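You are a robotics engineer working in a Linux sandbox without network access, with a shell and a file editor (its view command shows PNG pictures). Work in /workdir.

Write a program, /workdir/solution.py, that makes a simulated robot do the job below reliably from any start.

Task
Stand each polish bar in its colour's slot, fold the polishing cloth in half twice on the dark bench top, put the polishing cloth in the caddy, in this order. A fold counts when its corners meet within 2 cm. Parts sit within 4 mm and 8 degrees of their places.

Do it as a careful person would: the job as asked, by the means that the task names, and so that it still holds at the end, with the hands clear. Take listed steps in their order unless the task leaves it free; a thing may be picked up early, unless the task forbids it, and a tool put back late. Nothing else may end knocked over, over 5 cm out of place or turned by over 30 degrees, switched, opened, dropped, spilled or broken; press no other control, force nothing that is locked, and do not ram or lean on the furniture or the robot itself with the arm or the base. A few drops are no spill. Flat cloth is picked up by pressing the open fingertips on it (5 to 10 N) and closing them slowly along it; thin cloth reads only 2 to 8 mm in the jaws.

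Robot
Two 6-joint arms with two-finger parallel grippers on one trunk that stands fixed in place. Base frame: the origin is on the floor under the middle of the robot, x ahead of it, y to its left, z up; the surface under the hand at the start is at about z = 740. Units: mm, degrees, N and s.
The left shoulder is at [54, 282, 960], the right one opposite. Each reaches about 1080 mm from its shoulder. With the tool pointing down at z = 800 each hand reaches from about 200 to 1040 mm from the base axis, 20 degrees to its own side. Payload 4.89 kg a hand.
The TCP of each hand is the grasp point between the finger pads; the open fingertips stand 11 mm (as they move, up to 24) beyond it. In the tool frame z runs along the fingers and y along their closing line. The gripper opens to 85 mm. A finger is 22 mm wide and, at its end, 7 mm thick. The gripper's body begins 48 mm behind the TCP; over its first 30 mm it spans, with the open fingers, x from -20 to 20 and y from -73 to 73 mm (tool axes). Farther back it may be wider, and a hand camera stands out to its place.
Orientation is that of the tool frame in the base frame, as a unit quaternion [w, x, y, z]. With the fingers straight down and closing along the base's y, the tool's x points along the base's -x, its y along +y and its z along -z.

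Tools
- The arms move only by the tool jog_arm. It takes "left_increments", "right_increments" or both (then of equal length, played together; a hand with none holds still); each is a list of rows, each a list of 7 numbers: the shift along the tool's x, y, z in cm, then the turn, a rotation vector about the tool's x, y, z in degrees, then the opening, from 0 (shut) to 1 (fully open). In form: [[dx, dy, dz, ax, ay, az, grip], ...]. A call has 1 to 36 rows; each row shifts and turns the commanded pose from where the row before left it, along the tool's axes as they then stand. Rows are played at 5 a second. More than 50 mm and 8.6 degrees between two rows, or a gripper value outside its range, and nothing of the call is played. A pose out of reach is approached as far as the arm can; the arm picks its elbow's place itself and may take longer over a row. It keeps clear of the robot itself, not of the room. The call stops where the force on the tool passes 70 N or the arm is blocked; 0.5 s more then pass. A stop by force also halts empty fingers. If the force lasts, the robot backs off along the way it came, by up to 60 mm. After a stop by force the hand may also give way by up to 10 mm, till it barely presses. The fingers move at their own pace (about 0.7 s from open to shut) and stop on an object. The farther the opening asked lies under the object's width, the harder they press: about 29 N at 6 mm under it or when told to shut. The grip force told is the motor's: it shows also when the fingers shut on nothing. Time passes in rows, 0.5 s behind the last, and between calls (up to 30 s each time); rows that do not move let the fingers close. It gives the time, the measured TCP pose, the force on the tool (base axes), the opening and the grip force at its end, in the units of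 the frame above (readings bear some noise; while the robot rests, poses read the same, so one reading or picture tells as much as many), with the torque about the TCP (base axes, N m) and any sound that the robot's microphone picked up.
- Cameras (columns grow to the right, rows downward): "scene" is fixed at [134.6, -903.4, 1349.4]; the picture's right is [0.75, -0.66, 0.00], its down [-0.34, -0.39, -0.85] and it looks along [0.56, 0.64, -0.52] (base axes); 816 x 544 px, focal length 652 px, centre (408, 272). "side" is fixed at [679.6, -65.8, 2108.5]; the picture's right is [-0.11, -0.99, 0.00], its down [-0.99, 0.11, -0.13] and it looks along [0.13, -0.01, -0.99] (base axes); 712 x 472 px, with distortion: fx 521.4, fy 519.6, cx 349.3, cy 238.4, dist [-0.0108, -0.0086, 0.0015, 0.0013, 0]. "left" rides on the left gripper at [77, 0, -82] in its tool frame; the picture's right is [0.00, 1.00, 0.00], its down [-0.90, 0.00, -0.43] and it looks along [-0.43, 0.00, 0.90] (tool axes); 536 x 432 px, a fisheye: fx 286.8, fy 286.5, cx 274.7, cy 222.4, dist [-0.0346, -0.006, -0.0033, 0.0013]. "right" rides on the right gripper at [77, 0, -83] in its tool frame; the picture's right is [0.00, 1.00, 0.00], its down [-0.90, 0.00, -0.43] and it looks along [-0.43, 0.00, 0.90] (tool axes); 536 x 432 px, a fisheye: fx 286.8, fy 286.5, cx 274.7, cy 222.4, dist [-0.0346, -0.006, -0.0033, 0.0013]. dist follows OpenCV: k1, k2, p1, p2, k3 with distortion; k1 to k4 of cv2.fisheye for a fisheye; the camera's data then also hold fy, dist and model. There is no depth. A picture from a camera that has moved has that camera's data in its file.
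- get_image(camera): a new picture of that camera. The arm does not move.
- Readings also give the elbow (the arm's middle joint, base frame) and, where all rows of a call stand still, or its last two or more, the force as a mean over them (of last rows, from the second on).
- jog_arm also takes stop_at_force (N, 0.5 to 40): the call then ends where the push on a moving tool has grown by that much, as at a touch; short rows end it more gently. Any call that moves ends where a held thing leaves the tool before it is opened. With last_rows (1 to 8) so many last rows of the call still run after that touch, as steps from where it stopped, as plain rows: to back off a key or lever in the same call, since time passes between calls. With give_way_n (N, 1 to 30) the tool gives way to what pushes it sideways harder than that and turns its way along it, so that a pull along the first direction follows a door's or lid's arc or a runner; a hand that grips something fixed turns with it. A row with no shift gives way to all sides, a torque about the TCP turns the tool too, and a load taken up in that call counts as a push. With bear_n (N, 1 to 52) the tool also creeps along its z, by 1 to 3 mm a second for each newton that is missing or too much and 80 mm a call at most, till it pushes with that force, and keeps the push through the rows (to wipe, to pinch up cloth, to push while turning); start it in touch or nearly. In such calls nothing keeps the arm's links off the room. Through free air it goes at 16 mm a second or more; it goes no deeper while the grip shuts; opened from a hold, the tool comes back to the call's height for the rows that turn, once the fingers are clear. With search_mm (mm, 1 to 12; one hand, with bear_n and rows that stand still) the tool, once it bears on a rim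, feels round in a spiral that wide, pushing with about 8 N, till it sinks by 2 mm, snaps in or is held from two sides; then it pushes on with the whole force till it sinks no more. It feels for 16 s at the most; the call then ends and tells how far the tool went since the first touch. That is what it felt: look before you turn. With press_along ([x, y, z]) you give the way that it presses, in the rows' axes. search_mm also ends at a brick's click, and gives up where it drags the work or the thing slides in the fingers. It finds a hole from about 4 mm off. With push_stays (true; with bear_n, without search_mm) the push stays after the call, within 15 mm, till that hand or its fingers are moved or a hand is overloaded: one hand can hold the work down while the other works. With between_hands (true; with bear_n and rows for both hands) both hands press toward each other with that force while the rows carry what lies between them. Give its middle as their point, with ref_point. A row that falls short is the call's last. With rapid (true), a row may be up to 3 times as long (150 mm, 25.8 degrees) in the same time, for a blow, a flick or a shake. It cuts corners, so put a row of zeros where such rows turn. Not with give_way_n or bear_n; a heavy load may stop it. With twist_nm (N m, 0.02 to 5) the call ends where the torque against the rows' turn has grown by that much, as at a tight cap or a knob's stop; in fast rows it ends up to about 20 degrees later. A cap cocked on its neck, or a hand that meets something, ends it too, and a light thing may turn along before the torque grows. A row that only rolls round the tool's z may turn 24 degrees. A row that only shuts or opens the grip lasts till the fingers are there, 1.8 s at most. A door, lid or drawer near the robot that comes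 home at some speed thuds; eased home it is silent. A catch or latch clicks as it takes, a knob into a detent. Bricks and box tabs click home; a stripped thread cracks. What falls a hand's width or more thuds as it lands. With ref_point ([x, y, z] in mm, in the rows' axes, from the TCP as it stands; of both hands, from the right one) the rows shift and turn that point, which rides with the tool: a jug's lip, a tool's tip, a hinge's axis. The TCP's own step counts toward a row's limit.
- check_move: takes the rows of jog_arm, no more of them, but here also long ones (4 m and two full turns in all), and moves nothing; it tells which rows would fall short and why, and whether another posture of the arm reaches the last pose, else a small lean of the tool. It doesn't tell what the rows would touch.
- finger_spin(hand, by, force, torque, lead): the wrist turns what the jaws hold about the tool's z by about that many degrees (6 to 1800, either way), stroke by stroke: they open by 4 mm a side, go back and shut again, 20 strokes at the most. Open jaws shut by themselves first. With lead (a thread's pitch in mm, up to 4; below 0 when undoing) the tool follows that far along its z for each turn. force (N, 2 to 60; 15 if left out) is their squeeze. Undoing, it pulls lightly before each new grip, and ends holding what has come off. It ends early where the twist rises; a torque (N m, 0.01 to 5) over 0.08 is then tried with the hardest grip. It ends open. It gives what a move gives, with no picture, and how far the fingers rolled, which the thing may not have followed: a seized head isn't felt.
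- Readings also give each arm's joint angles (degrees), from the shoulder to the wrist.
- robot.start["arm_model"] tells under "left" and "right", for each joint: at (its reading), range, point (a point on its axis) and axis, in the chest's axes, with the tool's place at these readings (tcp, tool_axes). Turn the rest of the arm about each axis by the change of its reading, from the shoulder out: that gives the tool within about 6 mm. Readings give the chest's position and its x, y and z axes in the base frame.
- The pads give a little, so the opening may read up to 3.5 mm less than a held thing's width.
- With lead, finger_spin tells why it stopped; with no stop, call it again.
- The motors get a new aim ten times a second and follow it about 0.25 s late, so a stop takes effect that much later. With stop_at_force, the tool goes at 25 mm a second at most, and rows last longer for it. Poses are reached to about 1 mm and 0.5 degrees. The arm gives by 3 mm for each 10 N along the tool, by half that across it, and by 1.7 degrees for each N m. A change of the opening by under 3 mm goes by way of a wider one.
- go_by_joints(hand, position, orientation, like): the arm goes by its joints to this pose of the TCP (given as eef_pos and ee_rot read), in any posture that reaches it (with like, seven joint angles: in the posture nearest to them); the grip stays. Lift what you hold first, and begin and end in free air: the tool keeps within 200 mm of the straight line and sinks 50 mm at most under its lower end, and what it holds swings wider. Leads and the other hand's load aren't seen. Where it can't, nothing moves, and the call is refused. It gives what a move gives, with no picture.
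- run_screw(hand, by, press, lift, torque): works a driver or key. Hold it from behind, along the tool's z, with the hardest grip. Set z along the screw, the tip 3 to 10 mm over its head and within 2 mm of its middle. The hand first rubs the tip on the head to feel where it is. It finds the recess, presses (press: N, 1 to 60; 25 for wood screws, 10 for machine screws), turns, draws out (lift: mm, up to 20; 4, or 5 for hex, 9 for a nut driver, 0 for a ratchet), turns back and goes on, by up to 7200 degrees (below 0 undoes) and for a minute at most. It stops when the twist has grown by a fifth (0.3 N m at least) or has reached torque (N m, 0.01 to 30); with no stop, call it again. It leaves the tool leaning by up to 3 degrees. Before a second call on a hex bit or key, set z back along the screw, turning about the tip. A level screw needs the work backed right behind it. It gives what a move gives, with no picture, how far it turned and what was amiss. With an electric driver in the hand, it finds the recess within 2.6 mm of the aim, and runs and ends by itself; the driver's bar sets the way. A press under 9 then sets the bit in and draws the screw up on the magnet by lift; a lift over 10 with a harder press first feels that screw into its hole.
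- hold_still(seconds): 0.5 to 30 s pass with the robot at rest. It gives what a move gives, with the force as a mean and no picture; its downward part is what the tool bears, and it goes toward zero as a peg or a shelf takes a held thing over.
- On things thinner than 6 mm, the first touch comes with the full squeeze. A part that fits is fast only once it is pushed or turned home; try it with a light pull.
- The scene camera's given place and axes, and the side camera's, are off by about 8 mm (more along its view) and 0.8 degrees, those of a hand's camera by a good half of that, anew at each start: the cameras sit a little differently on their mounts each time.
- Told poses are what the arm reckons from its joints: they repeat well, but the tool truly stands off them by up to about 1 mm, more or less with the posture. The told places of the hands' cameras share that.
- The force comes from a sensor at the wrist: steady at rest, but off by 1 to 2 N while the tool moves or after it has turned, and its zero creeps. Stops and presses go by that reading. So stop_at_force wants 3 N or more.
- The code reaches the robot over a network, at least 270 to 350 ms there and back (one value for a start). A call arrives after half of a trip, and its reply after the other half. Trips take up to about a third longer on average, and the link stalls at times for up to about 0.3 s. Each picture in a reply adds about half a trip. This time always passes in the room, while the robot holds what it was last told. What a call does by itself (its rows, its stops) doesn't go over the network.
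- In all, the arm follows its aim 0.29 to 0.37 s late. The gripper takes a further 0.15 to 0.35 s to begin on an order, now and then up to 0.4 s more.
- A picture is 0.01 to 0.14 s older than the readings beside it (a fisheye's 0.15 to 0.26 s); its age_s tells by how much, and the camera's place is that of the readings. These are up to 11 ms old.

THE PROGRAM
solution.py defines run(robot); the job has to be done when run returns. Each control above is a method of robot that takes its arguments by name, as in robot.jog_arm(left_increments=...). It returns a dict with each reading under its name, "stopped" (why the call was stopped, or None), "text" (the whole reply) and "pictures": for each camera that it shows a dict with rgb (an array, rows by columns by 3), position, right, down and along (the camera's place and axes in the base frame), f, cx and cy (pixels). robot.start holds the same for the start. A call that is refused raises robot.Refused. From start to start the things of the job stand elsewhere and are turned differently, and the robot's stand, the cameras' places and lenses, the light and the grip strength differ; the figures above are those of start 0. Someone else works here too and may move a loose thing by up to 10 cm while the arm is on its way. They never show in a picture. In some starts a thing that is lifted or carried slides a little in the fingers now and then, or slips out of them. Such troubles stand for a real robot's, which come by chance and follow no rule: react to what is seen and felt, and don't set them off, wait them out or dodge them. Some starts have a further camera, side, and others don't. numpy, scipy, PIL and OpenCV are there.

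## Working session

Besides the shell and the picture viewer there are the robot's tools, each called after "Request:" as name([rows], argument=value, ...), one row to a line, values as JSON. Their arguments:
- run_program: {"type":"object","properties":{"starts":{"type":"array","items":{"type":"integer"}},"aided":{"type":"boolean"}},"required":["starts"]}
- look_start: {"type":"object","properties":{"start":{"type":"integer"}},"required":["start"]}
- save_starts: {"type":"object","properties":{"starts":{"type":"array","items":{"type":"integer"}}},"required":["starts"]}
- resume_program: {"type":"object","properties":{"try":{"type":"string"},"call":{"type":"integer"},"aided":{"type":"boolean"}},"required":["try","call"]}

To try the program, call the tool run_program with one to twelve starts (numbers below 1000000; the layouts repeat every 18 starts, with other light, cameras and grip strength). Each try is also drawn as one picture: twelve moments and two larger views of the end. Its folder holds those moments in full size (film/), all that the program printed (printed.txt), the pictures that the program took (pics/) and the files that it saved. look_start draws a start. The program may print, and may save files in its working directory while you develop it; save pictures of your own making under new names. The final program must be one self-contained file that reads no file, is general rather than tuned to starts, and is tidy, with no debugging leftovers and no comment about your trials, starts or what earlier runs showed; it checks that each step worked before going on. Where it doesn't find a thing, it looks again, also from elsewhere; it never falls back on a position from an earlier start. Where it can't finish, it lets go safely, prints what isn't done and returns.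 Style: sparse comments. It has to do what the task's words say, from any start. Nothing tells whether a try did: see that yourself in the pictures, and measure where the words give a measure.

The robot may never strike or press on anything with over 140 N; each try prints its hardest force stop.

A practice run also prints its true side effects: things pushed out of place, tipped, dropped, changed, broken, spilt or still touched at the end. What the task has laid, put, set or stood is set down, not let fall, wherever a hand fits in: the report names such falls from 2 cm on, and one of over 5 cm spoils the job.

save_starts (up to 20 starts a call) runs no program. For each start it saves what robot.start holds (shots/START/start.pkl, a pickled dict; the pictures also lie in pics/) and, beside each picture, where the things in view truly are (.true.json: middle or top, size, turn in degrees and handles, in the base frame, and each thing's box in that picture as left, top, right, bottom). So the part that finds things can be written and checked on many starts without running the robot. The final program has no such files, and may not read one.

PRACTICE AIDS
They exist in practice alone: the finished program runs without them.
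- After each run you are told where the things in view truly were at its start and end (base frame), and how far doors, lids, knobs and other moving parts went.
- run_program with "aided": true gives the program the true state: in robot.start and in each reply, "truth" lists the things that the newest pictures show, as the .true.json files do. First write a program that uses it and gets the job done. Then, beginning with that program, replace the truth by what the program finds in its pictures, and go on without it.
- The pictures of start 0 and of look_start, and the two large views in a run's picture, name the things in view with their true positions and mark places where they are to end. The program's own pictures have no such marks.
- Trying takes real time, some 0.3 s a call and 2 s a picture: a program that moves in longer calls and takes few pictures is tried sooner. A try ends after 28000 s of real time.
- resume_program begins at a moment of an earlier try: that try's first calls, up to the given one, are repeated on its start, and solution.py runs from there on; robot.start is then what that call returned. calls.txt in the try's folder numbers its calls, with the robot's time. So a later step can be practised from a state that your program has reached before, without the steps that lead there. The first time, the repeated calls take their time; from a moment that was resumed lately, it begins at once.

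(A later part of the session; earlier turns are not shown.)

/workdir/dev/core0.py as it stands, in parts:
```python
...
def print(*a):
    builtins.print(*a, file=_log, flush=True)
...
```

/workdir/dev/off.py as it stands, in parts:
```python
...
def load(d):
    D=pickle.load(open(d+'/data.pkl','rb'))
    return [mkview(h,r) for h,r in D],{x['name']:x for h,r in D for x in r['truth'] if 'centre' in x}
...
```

```bash
cd /workdir; ls; ls dev src runs; cat src/a_geom.py
```

```text
dev
pics
runs
shots
solution.py
src
start0
dev:
cam.py
core0.py
e1.py
e2.py
e3.py
e4.py
m0.png
m1.png
m2.png
m2.py
mont.py
off.py
sum.py
sum2.py
t.png
t1.py
t2.py
tile.py

runs:
003_start1
004_start1
004_start19
005_start1
005_start19
005_start37
005_start55
005_start73
005_start91
006_start0
006_start12
006_start16
006_start17
006_start3
006_start6
006_start7
006_start8

src:
a_geom.py
b_fit.py
"""Pack the polishing kit: bars into their slots, cloth spread, folded twice and laid in the caddy."""
import itertools

import cv2
import numpy as np
from scipy import ndimage
from scipy.optimize import least_squares, linear_sum_assignment
from scipy.spatial.transform import Rotation

HANDS = ("left", "right")
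UP = np.array([0.0, 0.0, 1.0])
BENCH = 740.0

COLOURS = ("black", "brown", "white", "green", "blue", "red")
TONES = {  # log(red / green), log(blue / green) and their spreads
    "black": (0.05, -0.03, 0.12, 0.12), "brown": (0.38, -0.36, 0.09, 0.15), "white": (0.03, -0.07, 0.11, 0.14),
    "green": (-0.48, -0.45, 0.24, 0.24), "blue": (-0.31, 0.42, 0.2, 0.26), "red": (1.02, -0.1, 0.42, 0.24),
    "wood": (0.29, -0.42, 0.16, 0.22), "cloth": (0.24, -0.92, 0.2, 0.42), "bench": (0.0, 0.0, 0.08, 0.1),
}

BAR = np.array([36.0, 26.0, 75.0])
CADDY = np.array([274.0, 224.0, 36.0])  # its x points to the row of slots
CADDY_FLOOR = 8.0
TRAY_X, TRAY = -23.0, np.array([212.0, 208.0])
SLOT_X, SLOT = 109.5, np.array([39.0, 29.0])
SLOT_YS = 35.0 * np.arange(2.5, -3, -1)


class Failure(Exception):
    pass


# ---------------------------------------------------------------- geometry

def unit(v):
    v = np.asarray(v, float)
    return v / np.maximum(np.linalg.norm(v, axis=-1, keepdims=True), 1e-9)


def heading(degrees):
    a = np.radians(degrees)
    return np.array([np.cos(a), np.sin(a), 0.0])


def bearing(v):
    return float(np.degrees(np.arctan2(v[1], v[0])))


def wrap(degrees, period=360.0):
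    return (degrees + period / 2) % period - period / 2


def dist(a, b):
    return float(np.linalg.norm(np.asarray(a, float) - b))


def at(xy, z):
    return np.array([xy[0], xy[1], z], float)


def turn(vector):
    return Rotation.from_rotvec(vector, degrees=True).as_matrix()


def rotvec(R):
    return Rotation.from_matrix(R).as_rotvec(degrees=True)


def tool(yaw=0.0, lean=0.0, roll=0.0):
    """Fingers down, the camera looking along heading yaw; lean swings them toward it, roll to its left."""
    return turn(yaw * UP) @ turn([roll, 0, 0]) @ turn([0, -lean, 0]) @ np.diag([-1.0, 1.0, -1.0])


def tip_length(width):
    return float(np.interp(width, [0, 20, 42, 60, 85], [24, 23.6, 21.6, 18.5, 11]))


def box_points(xs, ys, zs):
    return np.array(list(itertools.product(xs, ys, zs)), float)


# ---------------------------------------------------------------- pictures

class View:
    """A picture of a hand camera with the tool pose at which it was taken."""

    def __init__(self, hand, picture, tcp, axes, width):
        self.hand, self.tcp, self.axes, self.width = hand, tcp, axes, width
        self.rgb = np.ascontiguousarray(picture["rgb"], np.uint8)
        self.focal = np.array([picture["f"], picture.get("fy", picture["f"])])
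        self.centre = np.array([picture["cx"], picture["cy"]])
        self.fisheye = picture.get("model") == "fisheye"
        self.k = np.array(picture.get("dist", np.zeros(5)), float)
        frame = np.column_stack([picture["right"], picture["down"], picture["along"]])
        self.told = np.array(picture["position"], float), Rotation.from_matrix(frame).as_matrix()
        self.correct(np.zeros(6))
        self.colour = cv2.GaussianBlur(self.rgb.astype(np.float32), (0, 0), 0.7)
        self.clear = self._clear_mask()
        self.tones = self._tones()
        self._maps = {}

    def corrected(self, error):
        position, frame = self.told
        return position + frame @ error[:3], frame @ turn(error[3:])

    def correct(self, error):
        self.position, self.frame = self.corrected(error)

    def _radius(self, theta):
        t = theta * theta
        return theta * (1 + t * (self.k[0] + t * (self.k[1] + t * (self.k[2] + t * self.k[3]))))

    def project(self, points, pose=None):
        position, frame = pose or (self.position, self.frame)
        c = (np.asarray(points, float) - position) @ frame
        r = np.maximum(np.hypot(c[..., 0], c[..., 1]), 1e-9)
        theta = np.minimum(np.arctan2(r, c[..., 2]), 1.5)
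        radius = self._radius(theta) if self.fisheye else np.tan(theta)
        return self.centre + self.focal * c[..., :2] * (radius / r)[..., None]

    def local_rays(self, pixels):
        m = (np.asarray(pixels, float) - self.centre) / self.focal
        r = np.maximum(np.hypot(m[..., 0], m[..., 1]), 1e-9)
        theta = r.copy() if self.fisheye else np.arctan(r)
        for _ in range(8 * self.fisheye):
            theta += r - self._radius(theta)
        return np.concatenate([m * (np.sin(theta) / r)[..., None], np.cos(theta)[..., None]], -1)

    def rays(self, pixels):
        return self.local_rays(pixels) @ self.frame.T

    def on_level(self, pixels, z):
        d = self.rays(pixels)
        return self.position + d * ((z - self.position[2]) / np.minimum(d[..., 2], -1e-3))[..., None]

    def outline(self, points):
        """Pixel outline of the convex hull of the points."""
        a, b = np.triu_indices(len(points), 1)
        t = np.linspace(0, 1, 5)[:, None, None]
        pixels = self.project(points[a] * t + points[b] * (1 - t)).reshape(-1, 2)
        return cv2.convexHull(np.round(pixels).astype(np.int32))

    def _clear_mask(self):
        rows, cols = np.indices(self.rgb.shape[:2])
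        clear = (np.hypot(cols - self.centre[0], rows - self.centre[1]) < 0.99 * self.focal[0]).astype(np.uint8)
        w, tip = self.width / 2, tip_length(self.width)
        parts = [box_points((-38, 32), (-40, 40), (-70, -52))]
        for s in (-1, 1):
            parts.append(box_points((-15, 15), (s * (w - 3), s * (w + 19)), (tip + 4, tip - 42)))
            parts.append(np.vstack([box_points((-19, 19), (s * w, s * (w + 33)), (tip - 30, tip - 50)),
                                    box_points((-22, 22), (s * 8, s * 76), (-62, -72))]))
        for part in parts:
            cv2.fillConvexPoly(clear, self.outline(self.tcp + part @ self.axes.T), 0)
        return clear

    def _tones(self):
        """Red and blue against green, and lightness, as logarithms relative to the bench top."""
        log = np.log(self.colour + 4)
        pixels = self.project(Plan((660, -560), (1020, 560), 8).points(BENCH))
        seen = self.sample(log, pixels)[self.sees(pixels)]
        seen = seen[(np.ptp(seen, axis=1) < 0.25) & (seen.mean(1) > 4.0)]
        log -= np.median(seen, 0) if len(seen) > 20 else np.float32(4.95)
        return np.dstack([log[..., 0] - log[..., 1], log[..., 2] - log[..., 1], log.mean(2)])

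    def likeness(self, name):
        """How much each pixel looks like the named colour, from 0 to 1."""
        if name not in self._maps:
            red, blue, light = np.moveaxis(self.tones, -1, 0)
            r, b, r_spread, b_spread = TONES[name]
            value = np.exp(-0.5 * (((red - r) / r_spread) ** 2 + ((blue - b) / b_spread) ** 2) ** 2)
            if name == "black":
                value *= np.clip((-light - 0.15) / 0.35, 0, 1)
            elif name == "white":
                value *= np.clip((light - 1.5 * blue - 0.08) / 0.22, 0, 1)
            self._maps[name] = value.astype(np.float32)
        return self._maps[name]

    def sample(self, image, pixels):
        flat = np.asarray(pixels, np.float32).reshape(-1, 2)
        padded = np.pad(flat, ((0, -len(flat) % 1024), (0, 0))).reshape(-1, 1024, 2)
        values = cv2.remap(image, padded, None, cv2.INTER_LINEAR, borderValue=0)
        values = values.reshape(-1, *image.shape[2:])[:len(flat)]
        return values.reshape(*np.shape(pixels)[:-1], *image.shape[2:])

    def sees(self, pixels):
        return self.sample(self.clear * 255, pixels) > 250


class Plan:
    """A raster over the bench as seen from above: rows run along x, columns along y."""

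    def __init__(self, low, high, step):
        self.low, self.step = np.array(low, float), step
        self.xy = np.stack(np.meshgrid(*(np.arange(a, b, step) for a, b in zip(low, high)), indexing="ij"), -1)
        self.shape = self.xy.shape[:2]

    def points(self, z):
        return np.concatenate([self.xy, np.full((*self.shape, 1), z)], -1)

    def place(self, col_row):
        return self.low + np.asarray(col_row, float)[..., ::-1] * self.step

    def cell(self, xy):
        return ((np.asarray(xy, float)[..., :2] - self.low) / self.step)[..., ::-1]
```

```bash
cd /workdir; cat src/b_fit.py; cat dev/core0.py; cat dev/e3.py; cat dev/off.py; cat dev/t1.py
```

```text
# ---------------------------------------------------------------- rigid things

class Box:
    """A rigid thing with the edges by which it is fitted to pictures."""

    def __init__(self, name, size, centre, axes, spacing):
        self.name, self.size, self.centre, self.axes = name, size, np.array(centre, float), axes
        self.quality = 0.0
        self.edges = []
        for k in range(3):
            i, j = (k + 1) % 3, (k + 2) % 3
            for a, b in itertools.product((-1, 1), repeat=2):
                n, m = a * np.eye(3)[i], b * np.eye(3)[j]
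                self.add_edge((n + m) * size / 2, np.eye(3)[k] * size, spacing, n, m)

    def add_edge(self, middle, span, spacing, face, other_face):
        count = max(int(np.linalg.norm(span) / spacing), 3)
        for t in (np.arange(count) + 0.5) / count - 0.5:
            self.edges.append([middle + 0.88 * t * span, unit(span), face, other_face])

    @property
    def yaw(self):
        return bearing(self.axes[:, 0])

    def world(self, local):
        return self.centre + np.asarray(local, float) @ self.axes.T

    def local(self, points):
        return (np.asarray(points, float) - self.centre) @ self.axes

    def corners(self):
        return self.world(box_points(*[(-s / 2, s / 2) for s in self.size]))

    def gap(self, points):
        return np.linalg.norm(np.maximum(np.abs(self.local(points)) - self.size / 2, 0), axis=-1)

    def hides(self, eye, points):
        start, half = self.local(eye), self.size / 2 + 1.0
        run = self.local(points) - start
        run[np.abs(run) < 1e-6] = 1e-6
        t0, t1 = (-half - start) / run, (half - start) / run
        enter, leave = np.minimum(t0, t1).max(-1), np.maximum(t0, t1).min(-1)
        return (enter < leave) & (enter < 0.985) & (leave > 0)

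    def moved(self, change):
        return self.centre + change[:3], turn(change[3:]) @ self.axes


def make_bar(name, centre, axes):
    return Box(name, BAR, centre, axes, 4.5)


def make_caddy(xy, yaw):
    caddy = Box("wood", CADDY, at(xy, BENCH + CADDY[2] / 2), turn(yaw * UP), 9)
    openings = [((TRAY_X, 0), TRAY, 12)] + [((SLOT_X, y), SLOT, 6) for y in SLOT_YS]
    for middle, size, spacing in openings:
        for k, side in itertools.product((0, 1), (-1, 1)):
            offset = np.eye(3)[k] * side * size[k] / 2
            caddy.add_edge(at(middle, CADDY[2] / 2) + offset, np.eye(3)[1 - k] * size[1 - k], spacing, UP, UP)
    return caddy


def edge_marks(view, box, others, reach, by_likeness):
    """Where the picture shows the box's edges: (model points, picture normals, offsets, found, on outline)."""
    local, along, face, other_face = np.moveaxis(np.array(box.edges), 1, 0)
    sight = unit(box.local(view.position) - local)
    facing = np.stack([(sight * face).sum(1), (sight * other_face).sum(1)])
    outline = (facing.max(0) > 0.08) & (facing.min(0) < -0.03)
    keep = outline if by_likeness else outline | (facing.min(0) > 0.12)
    points = box.world(local)
    pixels = view.project(points)
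    tangent = unit(view.project(box.world(local + along)) - pixels)
    normal = tangent[:, ::-1] * [1, -1]
    normal *= np.where(((view.project(box.world(local - face - other_face)) - pixels) * normal).sum(1) > 0, -1, 1)[:, None]
    steps = np.arange(-reach - 1.5, reach + 1.6, 0.5)
    line = pixels[:, None] + normal[:, None] * steps[:, None]
    keep &= view.sees(line).all(1) & (np.linalg.norm(points - view.position, axis=1) < 620)
    for other in others:
        if other is not box and not (other.name == "wood" and lies_in_tray(box, other)):
            keep &= ~other.hides(view.position, points)
    if not keep.any():
        return local[:0], normal[:0], np.zeros(0), keep[:0], keep[:0]
    local, pixels, normal, line, outline = local[keep], pixels[keep], normal[keep], line[keep], outline[keep]
    if by_likeness:
        profile = view.sample(view.likeness(box.name), line)
        strength, floor = profile[:, :-4] - profile[:, 4:], 0.15
    else:
        profile = view.sample(view.colour, line)
        strength, floor = np.linalg.norm(profile[:, :-2] - profile[:, 2:], axis=-1)[:, 1:-1], 4.0
    steps = steps[2:-2]
    best = (strength * np.exp(-0.5 * (steps / (1.2 * reach)) ** 2))[:, 1:-1].argmax(1) + 1
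    before, peak, after = (strength[np.arange(len(best)), best + d] for d in (-1, 0, 1))
    shift = np.clip(0.5 * (after - before) / np.maximum(2 * peak - before - after, 1e-6), -1, 1)
    found = (peak > floor) & (np.abs(shift) < 1)
    return local, normal, (pixels * normal).sum(1) + steps[best] + 0.5 * shift, found, outline


def lies_in_tray(box, caddy):
    return bool((np.abs(caddy.local(box.centre)[:2] - (TRAY_X, 0)) < TRAY / 2).all())


STANDING = np.array([30, 30, 0, 0, 0, 30.0])
LOOSE = np.array([15, 15, 15, 15, 15, 15.0])
ROUGH = ((10, True), (5, True), (2.5, False), (1.5, False))
FINE = ((3, False), (1.5, False))


def fit_boxes(views, boxes, others=(), stages=ROUGH, freedom=STANDING, errors=None):
    """Moves the boxes onto their edges in the views; with errors, also corrects the cameras' mounts."""
    free = np.flatnonzero(freedom)
    spread = np.concatenate([np.tile([5, 5, 5, 0.5, 0.5, 0.5], 2 * (errors is not None)), np.tile(freedom[free], len(boxes))])
    first = 12 * (errors is not None)
    for reach, by_likeness in stages:
        marks = []
        for view in views:
            parts = [edge_marks(view, box, [*boxes, *others], reach, by_likeness) for box in boxes]
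            owner = np.concatenate([np.full(p[3].sum(), k) for k, p in enumerate(parts)])
            marks.append((view, owner, *(np.concatenate([p[i][p[3]] for p in parts]) for i in range(3))))

        def poses(x):
            changes = np.zeros((len(boxes), 6))
            changes[:, free] = x[first:].reshape(len(boxes), -1)
            return [box.moved(change) for box, change in zip(boxes, changes)]

        def residuals(x):
            centres, axes = map(np.array, zip(*poses(x)))
            out = [0.3 * x / spread]
            for view, owner, local, normal, offset in marks:
                pose = view.corrected(x[:12].reshape(2, 6)[HANDS.index(view.hand)]) if first else None
                points = centres[owner] + np.einsum("nij,nj->ni", axes[owner], local)
                out.append((view.project(points, pose) * normal).sum(1) - offset)
            return np.concatenate(out)

        x = np.zeros(len(spread))
        if first:
            x[:12] = np.concatenate([errors[hand] for hand in HANDS])
        x = least_squares(residuals, x, loss="cauchy", f_scale=0.3 * reach, max_nfev=12, x_scale=spread, ftol=1e-4).x
        for box, pose in zip(boxes, poses(x)):
            box.centre, box.axes = pose
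        if first:
            errors.update(zip(HANDS, x[:12].reshape(2, 6)))
            for view in views:
                view.correct(errors[view.hand])
    for box in boxes:
        box.quality = fit_quality(views, box, [*boxes, *others])


def fit_quality(views, box, others):
    """Share of the visible outline that lies on an edge, times how well the colour inside agrees."""
    hits, inside = [], []
    for view in views:
        local, normal, offset, found, outline = edge_marks(view, box, others, 2.5, False)
        if outline.any():
            miss = np.abs((view.project(box.world(local)) * normal).sum(1) - offset)
            hits.append((found & (miss < 1.3))[outline])
            inset = local[outline] - 4 * np.sign(local[outline]) * (np.abs(local[outline]) > box.size / 2 - 0.1)
            inside.append(view.sample(view.likeness(box.name), view.project(box.world(inset))))
    if sum(map(len, hits)) < 12:
        return 0.0
    return float(np.concatenate(hits).mean() * min(1, np.concatenate(inside).mean() / 0.55))


def agreement(views, name, points, others=()):
    """Mean likeness over the views of points shaped (..., samples, 3); nearer views count more."""
    total, weights = 0.0, 0.0
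    for view in views:
        pixels = view.project(points)
        weight = view.sees(pixels) * np.minimum(1, (300 / np.linalg.norm(points - view.position, axis=-1)) ** 3)
        for other in others:
            weight = weight * ~other.hides(view.position, points)
        total = total + (weight * view.sample(view.likeness(name), pixels)).sum(-1)
        weights = weights + weight.sum(-1)
    return total / (weights + 0.08 * points.shape[-2])


def peaks(score, count, radius):
    tops = np.argwhere((score == ndimage.maximum_filter(score, radius)) & (score > 0.12))
    return sorted(map(tuple, tops), key=lambda cell: -score[cell])[:count]


RESTS = (np.eye(3), turn([0, 90, 0]), turn([90, 0, 0]))


def find_bar(views, name, others, near=None, rests=RESTS[:1]):
    """The bar of this colour, standing or in one of the other rests, or None."""
    plan = Plan((570, -720), (1150, 680), 6) if near is None else Plan(near[:2] - 150, near[:2] + 150, 5)
    caddy = next((box for box in others if box.name == "wood"), None)
    bars = [box for box in others if box is not caddy]
    results = []
    for rest in rests:
        height = np.abs(rest[2]) @ BAR
        levels = BENCH + height * np.array([0.95, 0.8, 0.55, 0.3])
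        score = agreement(views, name, np.stack([plan.points(z) for z in levels], -2))
        score -= ndimage.uniform_filter(score, int(130 / plan.step))
        for cell in peaks(score, 3, int(40 / plan.step)):
            bar = make_bar(name, at(plan.xy[cell], BENCH + height / 2), rest)
            if caddy and lies_in_tray(bar, caddy):
                bar.centre[2] += CADDY_FLOOR
            shifts = box_points(np.arange(-16, 17, 4), np.arange(-16, 17, 4), [0]) * (1 if rest is RESTS[0] else 1.5)
            inner = box_points(*[np.linspace(3 - s / 2, s / 2 - 3, 3) for s in BAR]) @ rest.T
            turns = np.array([turn(a * UP) for a in range(0, 180, 12)])
            points = bar.centre + shifts[:, None, None] + np.einsum("aij,nj->ani", turns, inner)
            fits = ndimage.uniform_filter1d(agreement(views, name, points), 2, axis=1, mode="wrap")
            i, a = np.unravel_index(fits.argmax(), fits.shape)
            bar.centre, bar.axes = bar.centre + shifts[i], turns[a] @ rest
            if all(dist(bar.centre, other.centre) > 20 for other in bars):
                bar.quality = fits.max()
                results.append((bar, fits.max() * score[cell]))
    return [bar for bar, _ in sorted(results, key=lambda r: -r[1])]


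def find_caddy(views):
    """The caddy and the colours of its slots, in the order of SLOT_YS."""
    plan = Plan((520, -800), (1300, 760), 6)
    wood = agreement(views, "wood", plan.points(BENCH + 22)[..., None, :]).astype(np.float32)
    bench = agreement(views, "bench", plan.points(BENCH + 22)[..., None, :]).astype(np.float32)
    grid = (np.indices((65, 65)).transpose(1, 2, 0) - 32) * plan.step
    best = (-np.inf, None, None)
    for yaw in range(0, 180, 5):
        beyond = (np.abs(grid @ turn(yaw * UP)[:2, :2]) - CADDY[:2] / 2).max(-1)
        inner, ring = (beyond < 0).astype(np.float32), ((beyond > 8) & (beyond < 30)).astype(np.float32)
        score = cv2.filter2D(wood - bench, -1, inner / inner.sum()) + cv2.filter2D(bench - wood, -1, ring / ring.sum())
        best = max(best, (score.max(), yaw, np.unravel_index(score.argmax(), score.shape)), key=lambda b: b[0])
    if best[0] < 0.7:
        return None
    choices = [make_caddy(plan.xy[best[2]], best[1] + flip) for flip in (0, 180)]
    fit_boxes(views, choices[:1], stages=ROUGH[:2])
    choices[1].centre, choices[1].axes = choices[0].moved(np.array([0, 0, 0, 0, 0, 180.0]))
    band = box_points(np.arange(80, 137, 4), np.arange(-104, 105, 4), [12])
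    return max(choices, key=lambda c: sum(agreement(views, name, c.world(band)) for name in ("green", "blue", "red")))


def slot_colours(views, caddy):
    marks = box_points((86.5, 133), (-9, 0, 9), [CADDY[2] / 2])
    points = caddy.world(marks + np.outer(SLOT_YS, [0, 1, 0])[:, None])
    votes = np.array([agreement(views, name, points) for name in COLOURS])
    names, slots = linear_sum_assignment(-votes)
    return {COLOURS[n]: SLOT_YS[s] for n, s in zip(names, slots)}
import time
import numpy as np
import cv2
from scipy.spatial.transform import Rotation as Rot

def down(yaw=0.0, lean=0.0, lean_dir=0.0):
    R = Rot.from_euler('z', yaw, degrees=True).as_matrix() @ np.diag([-1.0, 1, -1])
    a = np.radians(lean_dir)
    return Rot.from_rotvec(np.radians(lean) * np.array([np.sin(a), -np.cos(a), 0])).as_matrix() @ R

class Rig:
    def __init__(s, robot):
        s.robot = robot; s.last = robot.start; s.n = 0
        s.cmd = {h: s.pose(h) for h in ('left', 'right')}
        s.grip = {h: min(1, s.last[h + '_gripper_width'] / 85) for h in ('left', 'right')}
    def pose(s, h):
        q = s.last[h + '_ee_rot']
        return np.array(s.last[h + '_eef_pos'], float), Rot.from_quat([*q[1:], q[0]]).as_matrix()
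    def go(s, step=45, turn=8, n=1, opts={}, **goals):
        """goals: hand=[(p,R,grip),...] with None for unchanged"""
        rows = {h: [] for h in goals}
        cur = {h: (*s.cmd[h], s.grip[h]) for h in goals}
        for k in range(len(next(iter(goals.values())))):
            nxt = {}; m = n
            for h in goals:
                p, R, g = goals[h][k]
                p = cur[h][0] if p is None else np.array(p, float)
                R = cur[h][1] if R is None else R
                g = cur[h][2] if g is None else g
                w = Rot.from_matrix(cur[h][1].T @ R).as_rotvec(degrees=True)
                nxt[h] = (p, R, g, w)
                m = max(m, int(np.ceil(np.linalg.norm(p - cur[h][0]) / step)), int(np.ceil(np.linalg.norm(w) / turn)))
            for h in goals:
                p0, R0, g0 = cur[h]; p, R, g, w = nxt[h]
                for i in range(m):
                    Ri = R0 @ Rot.from_rotvec(w * i / m, degrees=True).as_matrix()
                    rows[h].append([*map(float, Ri.T @ (p - p0) / m / 10), *map(float, w / m), float(np.clip(g0 + (g - g0) * (i + 1) / m, 0, 1))])
                cur[h] = (p, R, g)
        N = len(next(iter(rows.values())))
        for i in range(0, N, 36):
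            t = time.time()
            s.last = s.robot.jog_arm(**{h + '_increments': rows[h][i:i + 36] for h in rows}, **opts)
            s.n += 1
            if s.last['stopped']: break
        for h in goals:
            s.cmd[h] = cur[h][:2]; s.grip[h] = cur[h][2]
            p, R = s.pose(h)
            print(f"[{s.n}] t={s.last['time']} real={time.time()-t:.1f} {h} rows={N} err={np.round(p - cur[h][0], 1)} p={p} rot={np.degrees(Rot.from_matrix(R.T@cur[h][1]).magnitude()):.1f} F={s.last[h+'_wrist_force']} w={s.last[h+'_gripper_width']} gf={s.last[h+'_gripper_force']} stop={s.last['stopped']}")
            if s.last['stopped'] or opts: s.cmd[h] = (p, R if s.last['stopped'] else cur[h][1])
        return s.last
    def look(s, cam):
        t = time.time()
        r = s.robot.get_image(camera=cam); s.n += 1
        c = [(np.array(x['own_corners']).astype(int).tolist(), x['lies_open'], x['top_z']) for x in r.get('truth', []) if 'cloth' in x['name']]
        print(f'[{s.n}] look', cam, f'real={time.time()-t:.1f}', c)
        return r

BASE = {'left': np.array([60., 420, 960]), 'right': np.array([60., -420, 960])}
def ik(h, p, R):
    """returns (D, joints)"""
    s = 1 if h == 'left' else -1
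    z = R[:, 2]
    W = np.asarray(p, float) - 242 * z - BASE[h]
    a = np.arctan2(W[1], W[0]) + s * np.arcsin(134 / np.hypot(W[0], W[1]))
    e = np.array([np.cos(a), np.sin(a), 0]); n = np.array([-e[1], e[0], 0])
    u = np.cross(z, n); sn = np.linalg.norm(u); u /= sn
    V = W - 100 * u
    r, hh = V @ e, V[2]
    D = np.hypot(r, hh)
    q4 = np.arccos(np.clip((D * D - 425 ** 2 - 392 ** 2) / (2 * 425 * 392), -1, 1))
    q2 = np.arctan2(r, hh) - np.arctan2(392 * np.sin(q4), 425 + 392 * np.cos(q4))
    q5 = q2 + q4 + np.pi / 2 - np.arctan2(u @ e, u[2])
    q6 = np.arccos(-s * (z @ n))
    q7 = s * np.arctan2(-R[:, 1] @ u, -R[:, 0] @ u)
    return round(D), np.degrees([-s * a, q2, q4, q5, q6, q7]).round(1)

def tool(close_dir, lean=0.0):
    """closing line along base yaw close_dir (tool y); lean>0 tips the fingers away from the camera side"""
    return down(close_dir - 90) @ Rot.from_euler('y', -lean, degrees=True).as_matrix()

def tip_drop(R):
    return 24 * -R[2, 2] + 11 * abs(R[2, 0])

def cloth_truth(r):
    c = [t for t in r['truth'] if 'cloth' in t['name']]
    return (np.array(c[0]['own_corners']), c[0]) if c else (None, None)

import os, builtins
_log = open('log.txt', 'a')
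def print(*a):
    builtins.print(*a, file=_log, flush=True)
START = int(''.join(ch for ch in os.getcwd().split('start')[-1].split('_')[0] if ch.isdigit()) or 0)
def pinch(g, h, xy, R, w=34, press=2.5, n=3, bear=None):
    c = np.array([xy[0], xy[1], 741.0])
    p = c - 24 * R[:, 2] + 11 * R[:, 0] * (np.sign(R[2, 0]) if abs(R[2, 0]) > .05 else 0)
    ext = np.interp(w, [0, 20, 42, 60, 85], [0, .4, 2.4, 5.5, 13])
    print('ik', ik(h, p, R))
    g.go(**{h: [(p + [0, 0, 70], R, w / 85)]})
    g.go(**{h: [(p + [0, 0, 8], R, w / 85)]}, step=25)
    g.go(**{h: [(p + [0, 0, -press - ext], R, w / 85)]}, step=5)
    if bear:
        g.go(**{h: [(None, R, 0)]}, n=n, opts=dict(bear_n=bear))
    else:
        ws = np.linspace(w, 0, n + 1)[1:]
        g.go(**{h: [(p + [0, 0, -press - np.interp(x, [0, 20, 42, 60, 85], [0, .4, 2.4, 5.5, 13])], R, x / 85) for x in ws]})
    return p

def run(robot):
    g = Rig(robot)
    k, _ = cloth_truth(robot.start)
    v = START // 18
    cd, lean, w, d, press, bear = [(45, 30, 40, 38, 4, None), (45, 30, 40, 38, 4, 8), (135, 25, 50, 42, 4, None), (45, 30, 26, 30, 4, None), (45, 30, 60, 18, 4, None), (90, 20, 40, 35, 4, None)][v]
    g.go(left=[((850, 280, 950), down(0), 1)], right=[((600, -100, 1050), tool(170, 50), 1)])
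    R = tool(cd, lean)
    p = pinch(g, 'left', k[3][:2] - (d * np.array([.707, .707]) if v < 5 else [18, 33]), R, w, press, bear=bear)
    g.go(left=[(p + [-30, -30, 100], R, 0)], step=25)
    g.look('left')
    if g.last['left_gripper_width'] < .3: return
    g.go(left=[((800, 250, 1050), down(0), 0), ((740, 250, 1220), down(0), 0)], step=30)
    g.look('left')
    g.go(left=[((740, 250, 1220), down(-90), 0), ((740, 250, 1220), down(0), 0)], turn=8)
    g.look('right')
import pickle,glob,sys,time,os
src=''.join(open(f).read() for f in sorted(glob.glob('/workdir/src/[a-z]_*.py')))
exec(compile(src,'src','exec'))
def mkview(h,r,width=85):
    p=r['pictures'][h] if 'pictures' in r else r
    F=np.column_stack([p['right'],p['down'],p['along']])
    M=np.array([[0,-.9031,-.4293],[1,0,0],[0,-.4293,.9031]])
    R=F@M.T
    return View(h,p,np.array(p['position'])-R@[77,0,-82.6],R,width)
def load(d):
    D=pickle.load(open(d+'/data.pkl','rb'))
    return [mkview(h,r) for h,r in D],{x['name']:x for h,r in D for x in r['truth'] if 'centre' in x}
def drawbox(im,v,c,R,size,col,s):
    P=box_points(*[(-a/2,a/2) for a in size])
    for i,j in itertools.combinations(range(8),2):
        if (P[i]!=P[j]).sum()==1:
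            t=np.linspace(0,1,12)[:,None]
            uv=v.project(c+(P[i]*t+P[j]*(1-t))@R.T)
            cv2.polylines(im,[np.round(((uv+.5)*s-.5)*8).astype(np.int32)],False,col,1,cv2.LINE_AA,3)
def big(v,s): return cv2.resize(v.rgb[:,:,::-1],None,fx=s,fy=s,interpolation=cv2.INTER_CUBIC)
def grid(ims,cols,out='/workdir/dev/t.png'):
    ims=list(ims)
    while len(ims)%cols: ims.append(np.zeros_like(ims[0]))
    cv2.imwrite(out,np.vstack([np.hstack(ims[k:k+cols]) for k in range(0,len(ims),cols)]))
exec(open('/workdir/dev/off.py').read())
ims=[]
for d in sorted(glob.glob('runs/006_*')):
    V,T=load(d); t=time.time(); S=V[:12]
    caddy=find_caddy(S); t1=time.time()
    bars=[]
    for n in COLOURS:
        c=find_bar(S,n,[caddy]); bars.append(c[0])
    t2=time.time()
    def rep(b):
        x=T['caddy' if b.name=='wood' else b.name+' polish bar']
        return f"{b.name}:{(b.centre-x['centre'])[:2].round(1).tolist()},{wrap(b.yaw-x['yaw']-90,180 if b.name!='wood' else 360):.1f},q{b.quality:.2f}"
    print(d,*[rep(b) for b in [caddy]+bars])
    err={h:np.zeros(6) for h in HANDS}
    fit_boxes(S,[caddy]+bars,errors=err,stages=((12,True),)+ROUGH)
    print('   ',*[rep(b) for b in [caddy]+bars])
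    print('   ',{h:e.round(2).tolist() for h,e in err.items()},np.round([t1-t,t2-t1,time.time()-t2],1),''.join(k[:2] for k,y in sorted(slot_colours(S,caddy).items(),key=lambda k:-k[1])))
    out=[]
    for v,b in zip(V[12:],[caddy,caddy]+bars):
        v.correct(err[v.hand]); fit_boxes([v],[b],[caddy]+bars,stages=FINE); out.append(rep(b))
    print('   close',*out)
```

```bash
cd /workdir; head -30 runs/006_start3/log.txt | cut -c1-170; head -12 runs/005_start73/log.txt | cut -c1-190; python3 -c "
import pickle,glob,numpy as np
for f in sorted(glob.glob('shots/*/start.pkl'))[:38:5]:
    s=pickle.load(open(f,'rb')); print(f,s['chest position'],s['chest axes'][0],s['left_eef_pos'],s['right_eef_pos'],s['left_ee_rot'],s['right_ee_rot'])
print(s.keys())"
```

```text
[1] t=2.7 real=2.0 left rows=9 err=[-0.8  0.6 -0.1] p=[ 719.2  470.6 1049.9] rot=0.3 F=[-0.2, -0.2, 0.0] w=85.1 gf=0.1 stop=None
[1] t=2.7 real=2.0 right rows=9 err=[-0.5  0.1  0.2] p=[ 719.5 -149.9 1050.2] rot=0.2 F=[0.1, -0.6, -0.2] w=85.1 gf=0.0 stop=None
[2] look left real=1.7 [([[757, 335, 744], [830, 291, 742], [818, 233, 741], [909, 385, 741]], 0.23, 794.0)]
[3] look right real=1.4 [([[757, 335, 744], [830, 291, 742], [818, 233, 741], [909, 385, 741]], 0.23, 794.0)]
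[4] t=6.3 real=2.5 left rows=7 err=[ 0.1 -0.4  0.1] p=[ 720.1  169.6 1050.1] rot=0.3 F=[0.0, 0.0, 0.1] w=85.1 gf=0.1 stop=None
[4] t=6.3 real=2.5 right rows=7 err=[ 0.  -0.3 -0.2] p=[ 720.  -450.3 1049.8] rot=0.2 F=[0.2, -0.4, 0.3] w=85.1 gf=0.0 stop=None
[5] look left real=2.0 [([[757, 335, 744], [830, 291, 742], [818, 233, 741], [909, 385, 741]], 0.23, 794.0)]
[6] look right real=1.8 [([[757, 335, 744], [830, 291, 742], [818, 233, 741], [909, 385, 741]], 0.23, 794.0)]
[7] t=10.4 real=2.5 left rows=10 err=[-0.2  0.5 -0.1] p=[799.8 230.5 929.9] rot=0.3 F=[3.7, -3.0, -1.4] w=85.1 gf=0.1 stop=None
[7] t=10.4 real=2.5 right rows=10 err=[ 0.1 -0.1 -0.7] p=[ 800.1 -390.1  929.3] rot=0.3 F=[1.2, 0.0, -0.6] w=85.1 gf=0.1 stop=None
[8] look left real=1.6 [([[757, 335, 744], [830, 291, 742], [818, 233, 741], [909, 385, 741]], 0.23, 794.0)]
[9] look right real=1.8 [([[757, 335, 744], [830, 291, 742], [818, 233, 741], [909, 385, 741]], 0.23, 794.0)]
[10] t=16.5 real=4.2 left rows=19 err=[0.2 0.5 0.2] p=[800.2 330.5 930.2] rot=0.2 F=[-4.1, 2.3, 0.8] w=85.1 gf=0.1 stop=None
[10] t=16.5 real=4.2 right rows=19 err=[-0.1  0.1  0.1] p=[ 799.9 -289.9  930.1] rot=0.3 F=[-2.6, -1.2, 1.3] w=85.1 gf=0.1 stop=None
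[11] look left real=2.4 [([[757, 335, 744], [830, 291, 742], [818, 233, 741], [909, 385, 741]], 0.23, 794.0)]
[12] look right real=2.6 [([[757, 335, 744], [830, 291, 742], [818, 233, 741], [909, 385, 741]], 0.23, 794.0)]
[13] t=20.7 real=3.3 left rows=10 err=[-0.3  0.3  0.1] p=[759.7 300.3 900.1] rot=0.4 F=[0.3, -0.3, 0.5] w=85.1 gf=0.0 stop=None
[13] t=20.7 real=3.3 right rows=10 err=[-0.5  0.1  0.2] p=[ 759.5 -319.9  900.2] rot=0.4 F=[0.0, -1.5, 0.3] w=85.1 gf=0.1 stop=None
[14] look left real=1.6 [([[757, 335, 744], [830, 291, 742], [818, 233, 741], [909, 385, 741]], 0.23, 794.0)]
[15] look right real=1.8 [([[757, 335, 744], [830, 291, 742], [818, 233, 741], [909, 385, 741]], 0.23, 794.0)]
[16] t=24.1 real=2.2 left rows=6 err=[-0.8  0.1 -0.1] p=[739.2 300.1 999.9] rot=0.2 F=[0.0, 0.3, -0.4] w=85.1 gf=0.1 stop=None
[16] t=24.1 real=2.2 right rows=6 err=[0.3 0.2 0.1] p=[ 740.3 -319.8 1000.1] rot=0.4 F=[0.1, -0.6, 0.2] w=85.1 gf=0.1 stop=None
[17] look left real=1.7 [([[757, 335, 744], [830, 291, 742], [818, 233, 741], [909, 385, 741]], 0.23, 794.0)]
[18] look right real=1.4 [([[757, 335, 744], [830, 291, 742], [818, 233, 741], [909, 385, 741]], 0.23, 794.0)]
[19] t=27.5 real=1.9 right rows=6 err=[-0.4  0.   0.8] p=[ 942.6 -420.   880.8] rot=0.4 F=[-0.3, -0.3, 0.3] w=85.1 gf=0.0 stop=None
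[20] look right real=2.0 [([[757, 335, 744], [830, 291, 742], [818, 233, 741], [909, 385, 741]], 0.23, 794.0)]
[21] t=29.5 real=1.2 right rows=2 err=[ 0.2  0.1 -0.3] p=[ 953.2 -359.9  849.7] rot=0.3 F=[-1.0, -2.3, 0.4] w=85.1 gf=0.0 stop=None
[22] look right real=1.4 [([[757, 335, 744], [830, 291, 742], [818, 233, 741], [909, 385, 741]], 0.23, 794.0)]
[23] t=32.3 real=1.8 right rows=6 err=[ 0.1 -0.6 -0.9] p=[ 750.1 -300.6  949.1] rot=0.5 F=[-0.4, -0.8, 0.0] w=85.1 gf=0.1 stop=None
[23] t=32.3 real=1.8 left rows=6 err=[-0.5  0.4  0.3] p=[749.5 300.4 950.3] rot=0.3 F=[-0.2, -0.1, 0.6] w=85.1 gf=0.1 stop=None
[1] t=3.2 real=2.2 left rows=12 err=[-0.6  1.   0.5] p=[849.4 281.  950.5] rot=0.2 F=[0.0, -0.1, 0.3] w=85.2 gf=0.1 stop=None
[1] t=3.2 real=2.2 right rows=12 err=[0.2 0.1 0.7] p=[ 600.2  -99.9 1050.7] rot=0.1 F=[-1.4, -1.1, 0.5] w=85.2 gf=0.1 stop=None
ik (764, array([ -7.3,  71.3,  41.6, 132.4,  66.7, -48.3]))
[2] t=5.6 real=1.6 left rows=7 err=[-0.9  0.8  1.4] p=[1012.6  311.8  838.7] rot=0.2 F=[0.1, 1.0, 1.0] w=60.4 gf=0.2 stop=None
[3] t=7.1 real=2.9 left rows=3 err=[-0.9  1.1  0.3] p=[1012.6  312.1  775.6] rot=0.3 F=[-0.4, 0.5, 0.7] w=60.4 gf=0.1 stop=None
[4] t=8.9 real=4.0 left rows=4 err=[-0.4  1.1  6.5] p=[1013.1  312.1  764.3] rot=0.3 F=[-1.4, 0.7, 9.8] w=61.2 gf=2.3 stop=None
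[5] t=11.5 real=8.5 left rows=3 err=[0.1 0.6 5.9] p=[1013.6  311.6  769.2] rot=0.2 F=[-2.0, 0.1, 8.0] w=2.4 gf=37.7 stop=None
[6] t=13.5 real=7.5 left rows=5 err=[-0.5  0.7 -0.3] p=[983.  281.7 867. ] rot=0.1 F=[0.6, 0.8, 0.6] w=2.4 gf=37.9 stop=None
[7] look left real=2.4 [([[871, 355, 741], [903, 277, 741], [876, 197, 765], [986, 279, 839]], 0.23, 848.0)]
[8] t=18.0 real=13.9 left rows=16 err=[-1.3 -0.3  0.3] p=[ 738.7  249.7 1220.3] rot=0.3 F=[0.0, 0.1, -0.5] w=2.4 gf=38.5 stop=None
[9] look left real=2.7 [([[744, 317, 939], [693, 188, 814], [773, 259, 933], [729, 251, 1194]], 0.13, 1214.0)]
[10] t=24.2 real=15.3 left rows=24 err=[-0.8 -0.1  0.1] p=[ 739.2  249.9 1220.1] rot=0.1 F=[0.0, -0.1, -0.4] w=2.0 gf=37.7 stop=None
shots/0/start.pkl [0.0, 0.1, 960.0] [1.0, -0.0004, 0.0] [574.2, 261.1, 1081.6] [710.8, -302.9, 983.4] [0.0, 0.001, 1.0, 0.0] [0.0, 0.001, 1.0, 0.0]
shots/1003/start.pkl [-0.0, -0.1, 959.8] [1.0, 0.0, 0.0] [553.5, 85.6, 998.7] [541.1, -331.8, 982.6] [-0.001, 0.001, 1.0, 0.0] [0.001, -0.003, 1.0, -0.001]
shots/15/start.pkl [-0.3, -0.0, 960.1] [1.0, -0.0004, 0.0] [651.6, 361.6, 1077.5] [574.3, -268.1, 1059.5] [0.0, 0.001, 1.0, 0.0] [0.001, 0.001, 1.0, 0.0]
shots/2/start.pkl [-0.1, -0.0, 960.1] [1.0, -0.0004, 0.0] [536.5, 163.0, 1045.3] [507.1, -238.9, 1050.6] [0.0, 0.0, 1.0, 0.0] [0.0, 0.0, 1.0, -0.001]
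shots/37/start.pkl [0.0, -0.1, 960.1] [1.0, 0.0, 0.0] [627.4, 110.3, 1031.1] [676.4, -440.7, 1008.4] [0.0, 0.0, 1.0, 0.0] [0.001, 0.001, 1.0, 0.0]
shots/5005/start.pkl [-0.2, 0.0, 960.0] [1.0, 0.0, 0.0] [533.6, 172.2, 1042.8] [654.1, -374.9, 983.4] [0.0, 0.0, 1.0, 0.0] [0.0, 0.0, 1.0, -0.001]
shots/70007/start.pkl [-0.2, -0.0, 960.0] [1.0, 0.0, 0.0] [674.4, 318.6, 1081.0] [522.8, -295.7, 999.3] [0.0, 0.0, 1.0, 0.0] [0.0, 0.0, 1.0, 0.0]
shots/900010/start.pkl [-0.1, 0.0, 960.1] [1.0, -0.0004, 0.0] [619.2, 198.4, 995.5] [682.4, -412.4, 1075.9] [0.0, 0.0, 1.0, 0.0] [0.0, 0.0, 1.0, 0.0]
dict_keys(['stopped', 'text', 'time', 'left_eef_pos', 'left_ee_rot', 'left_wrist_force', 'left_moment', 'left_gripper_width', 'left_gripper_force', 'left_joint angles', 'left_elbow', 'right_eef_pos', 'right_ee_rot', 'right_wrist_force', 'right_moment', 'right_gripper_width', 'right_gripper_force', 'right_joint angles', 'right_elbow', 'chest position', 'chest axes', 'pictures', 'arm_model'])
```

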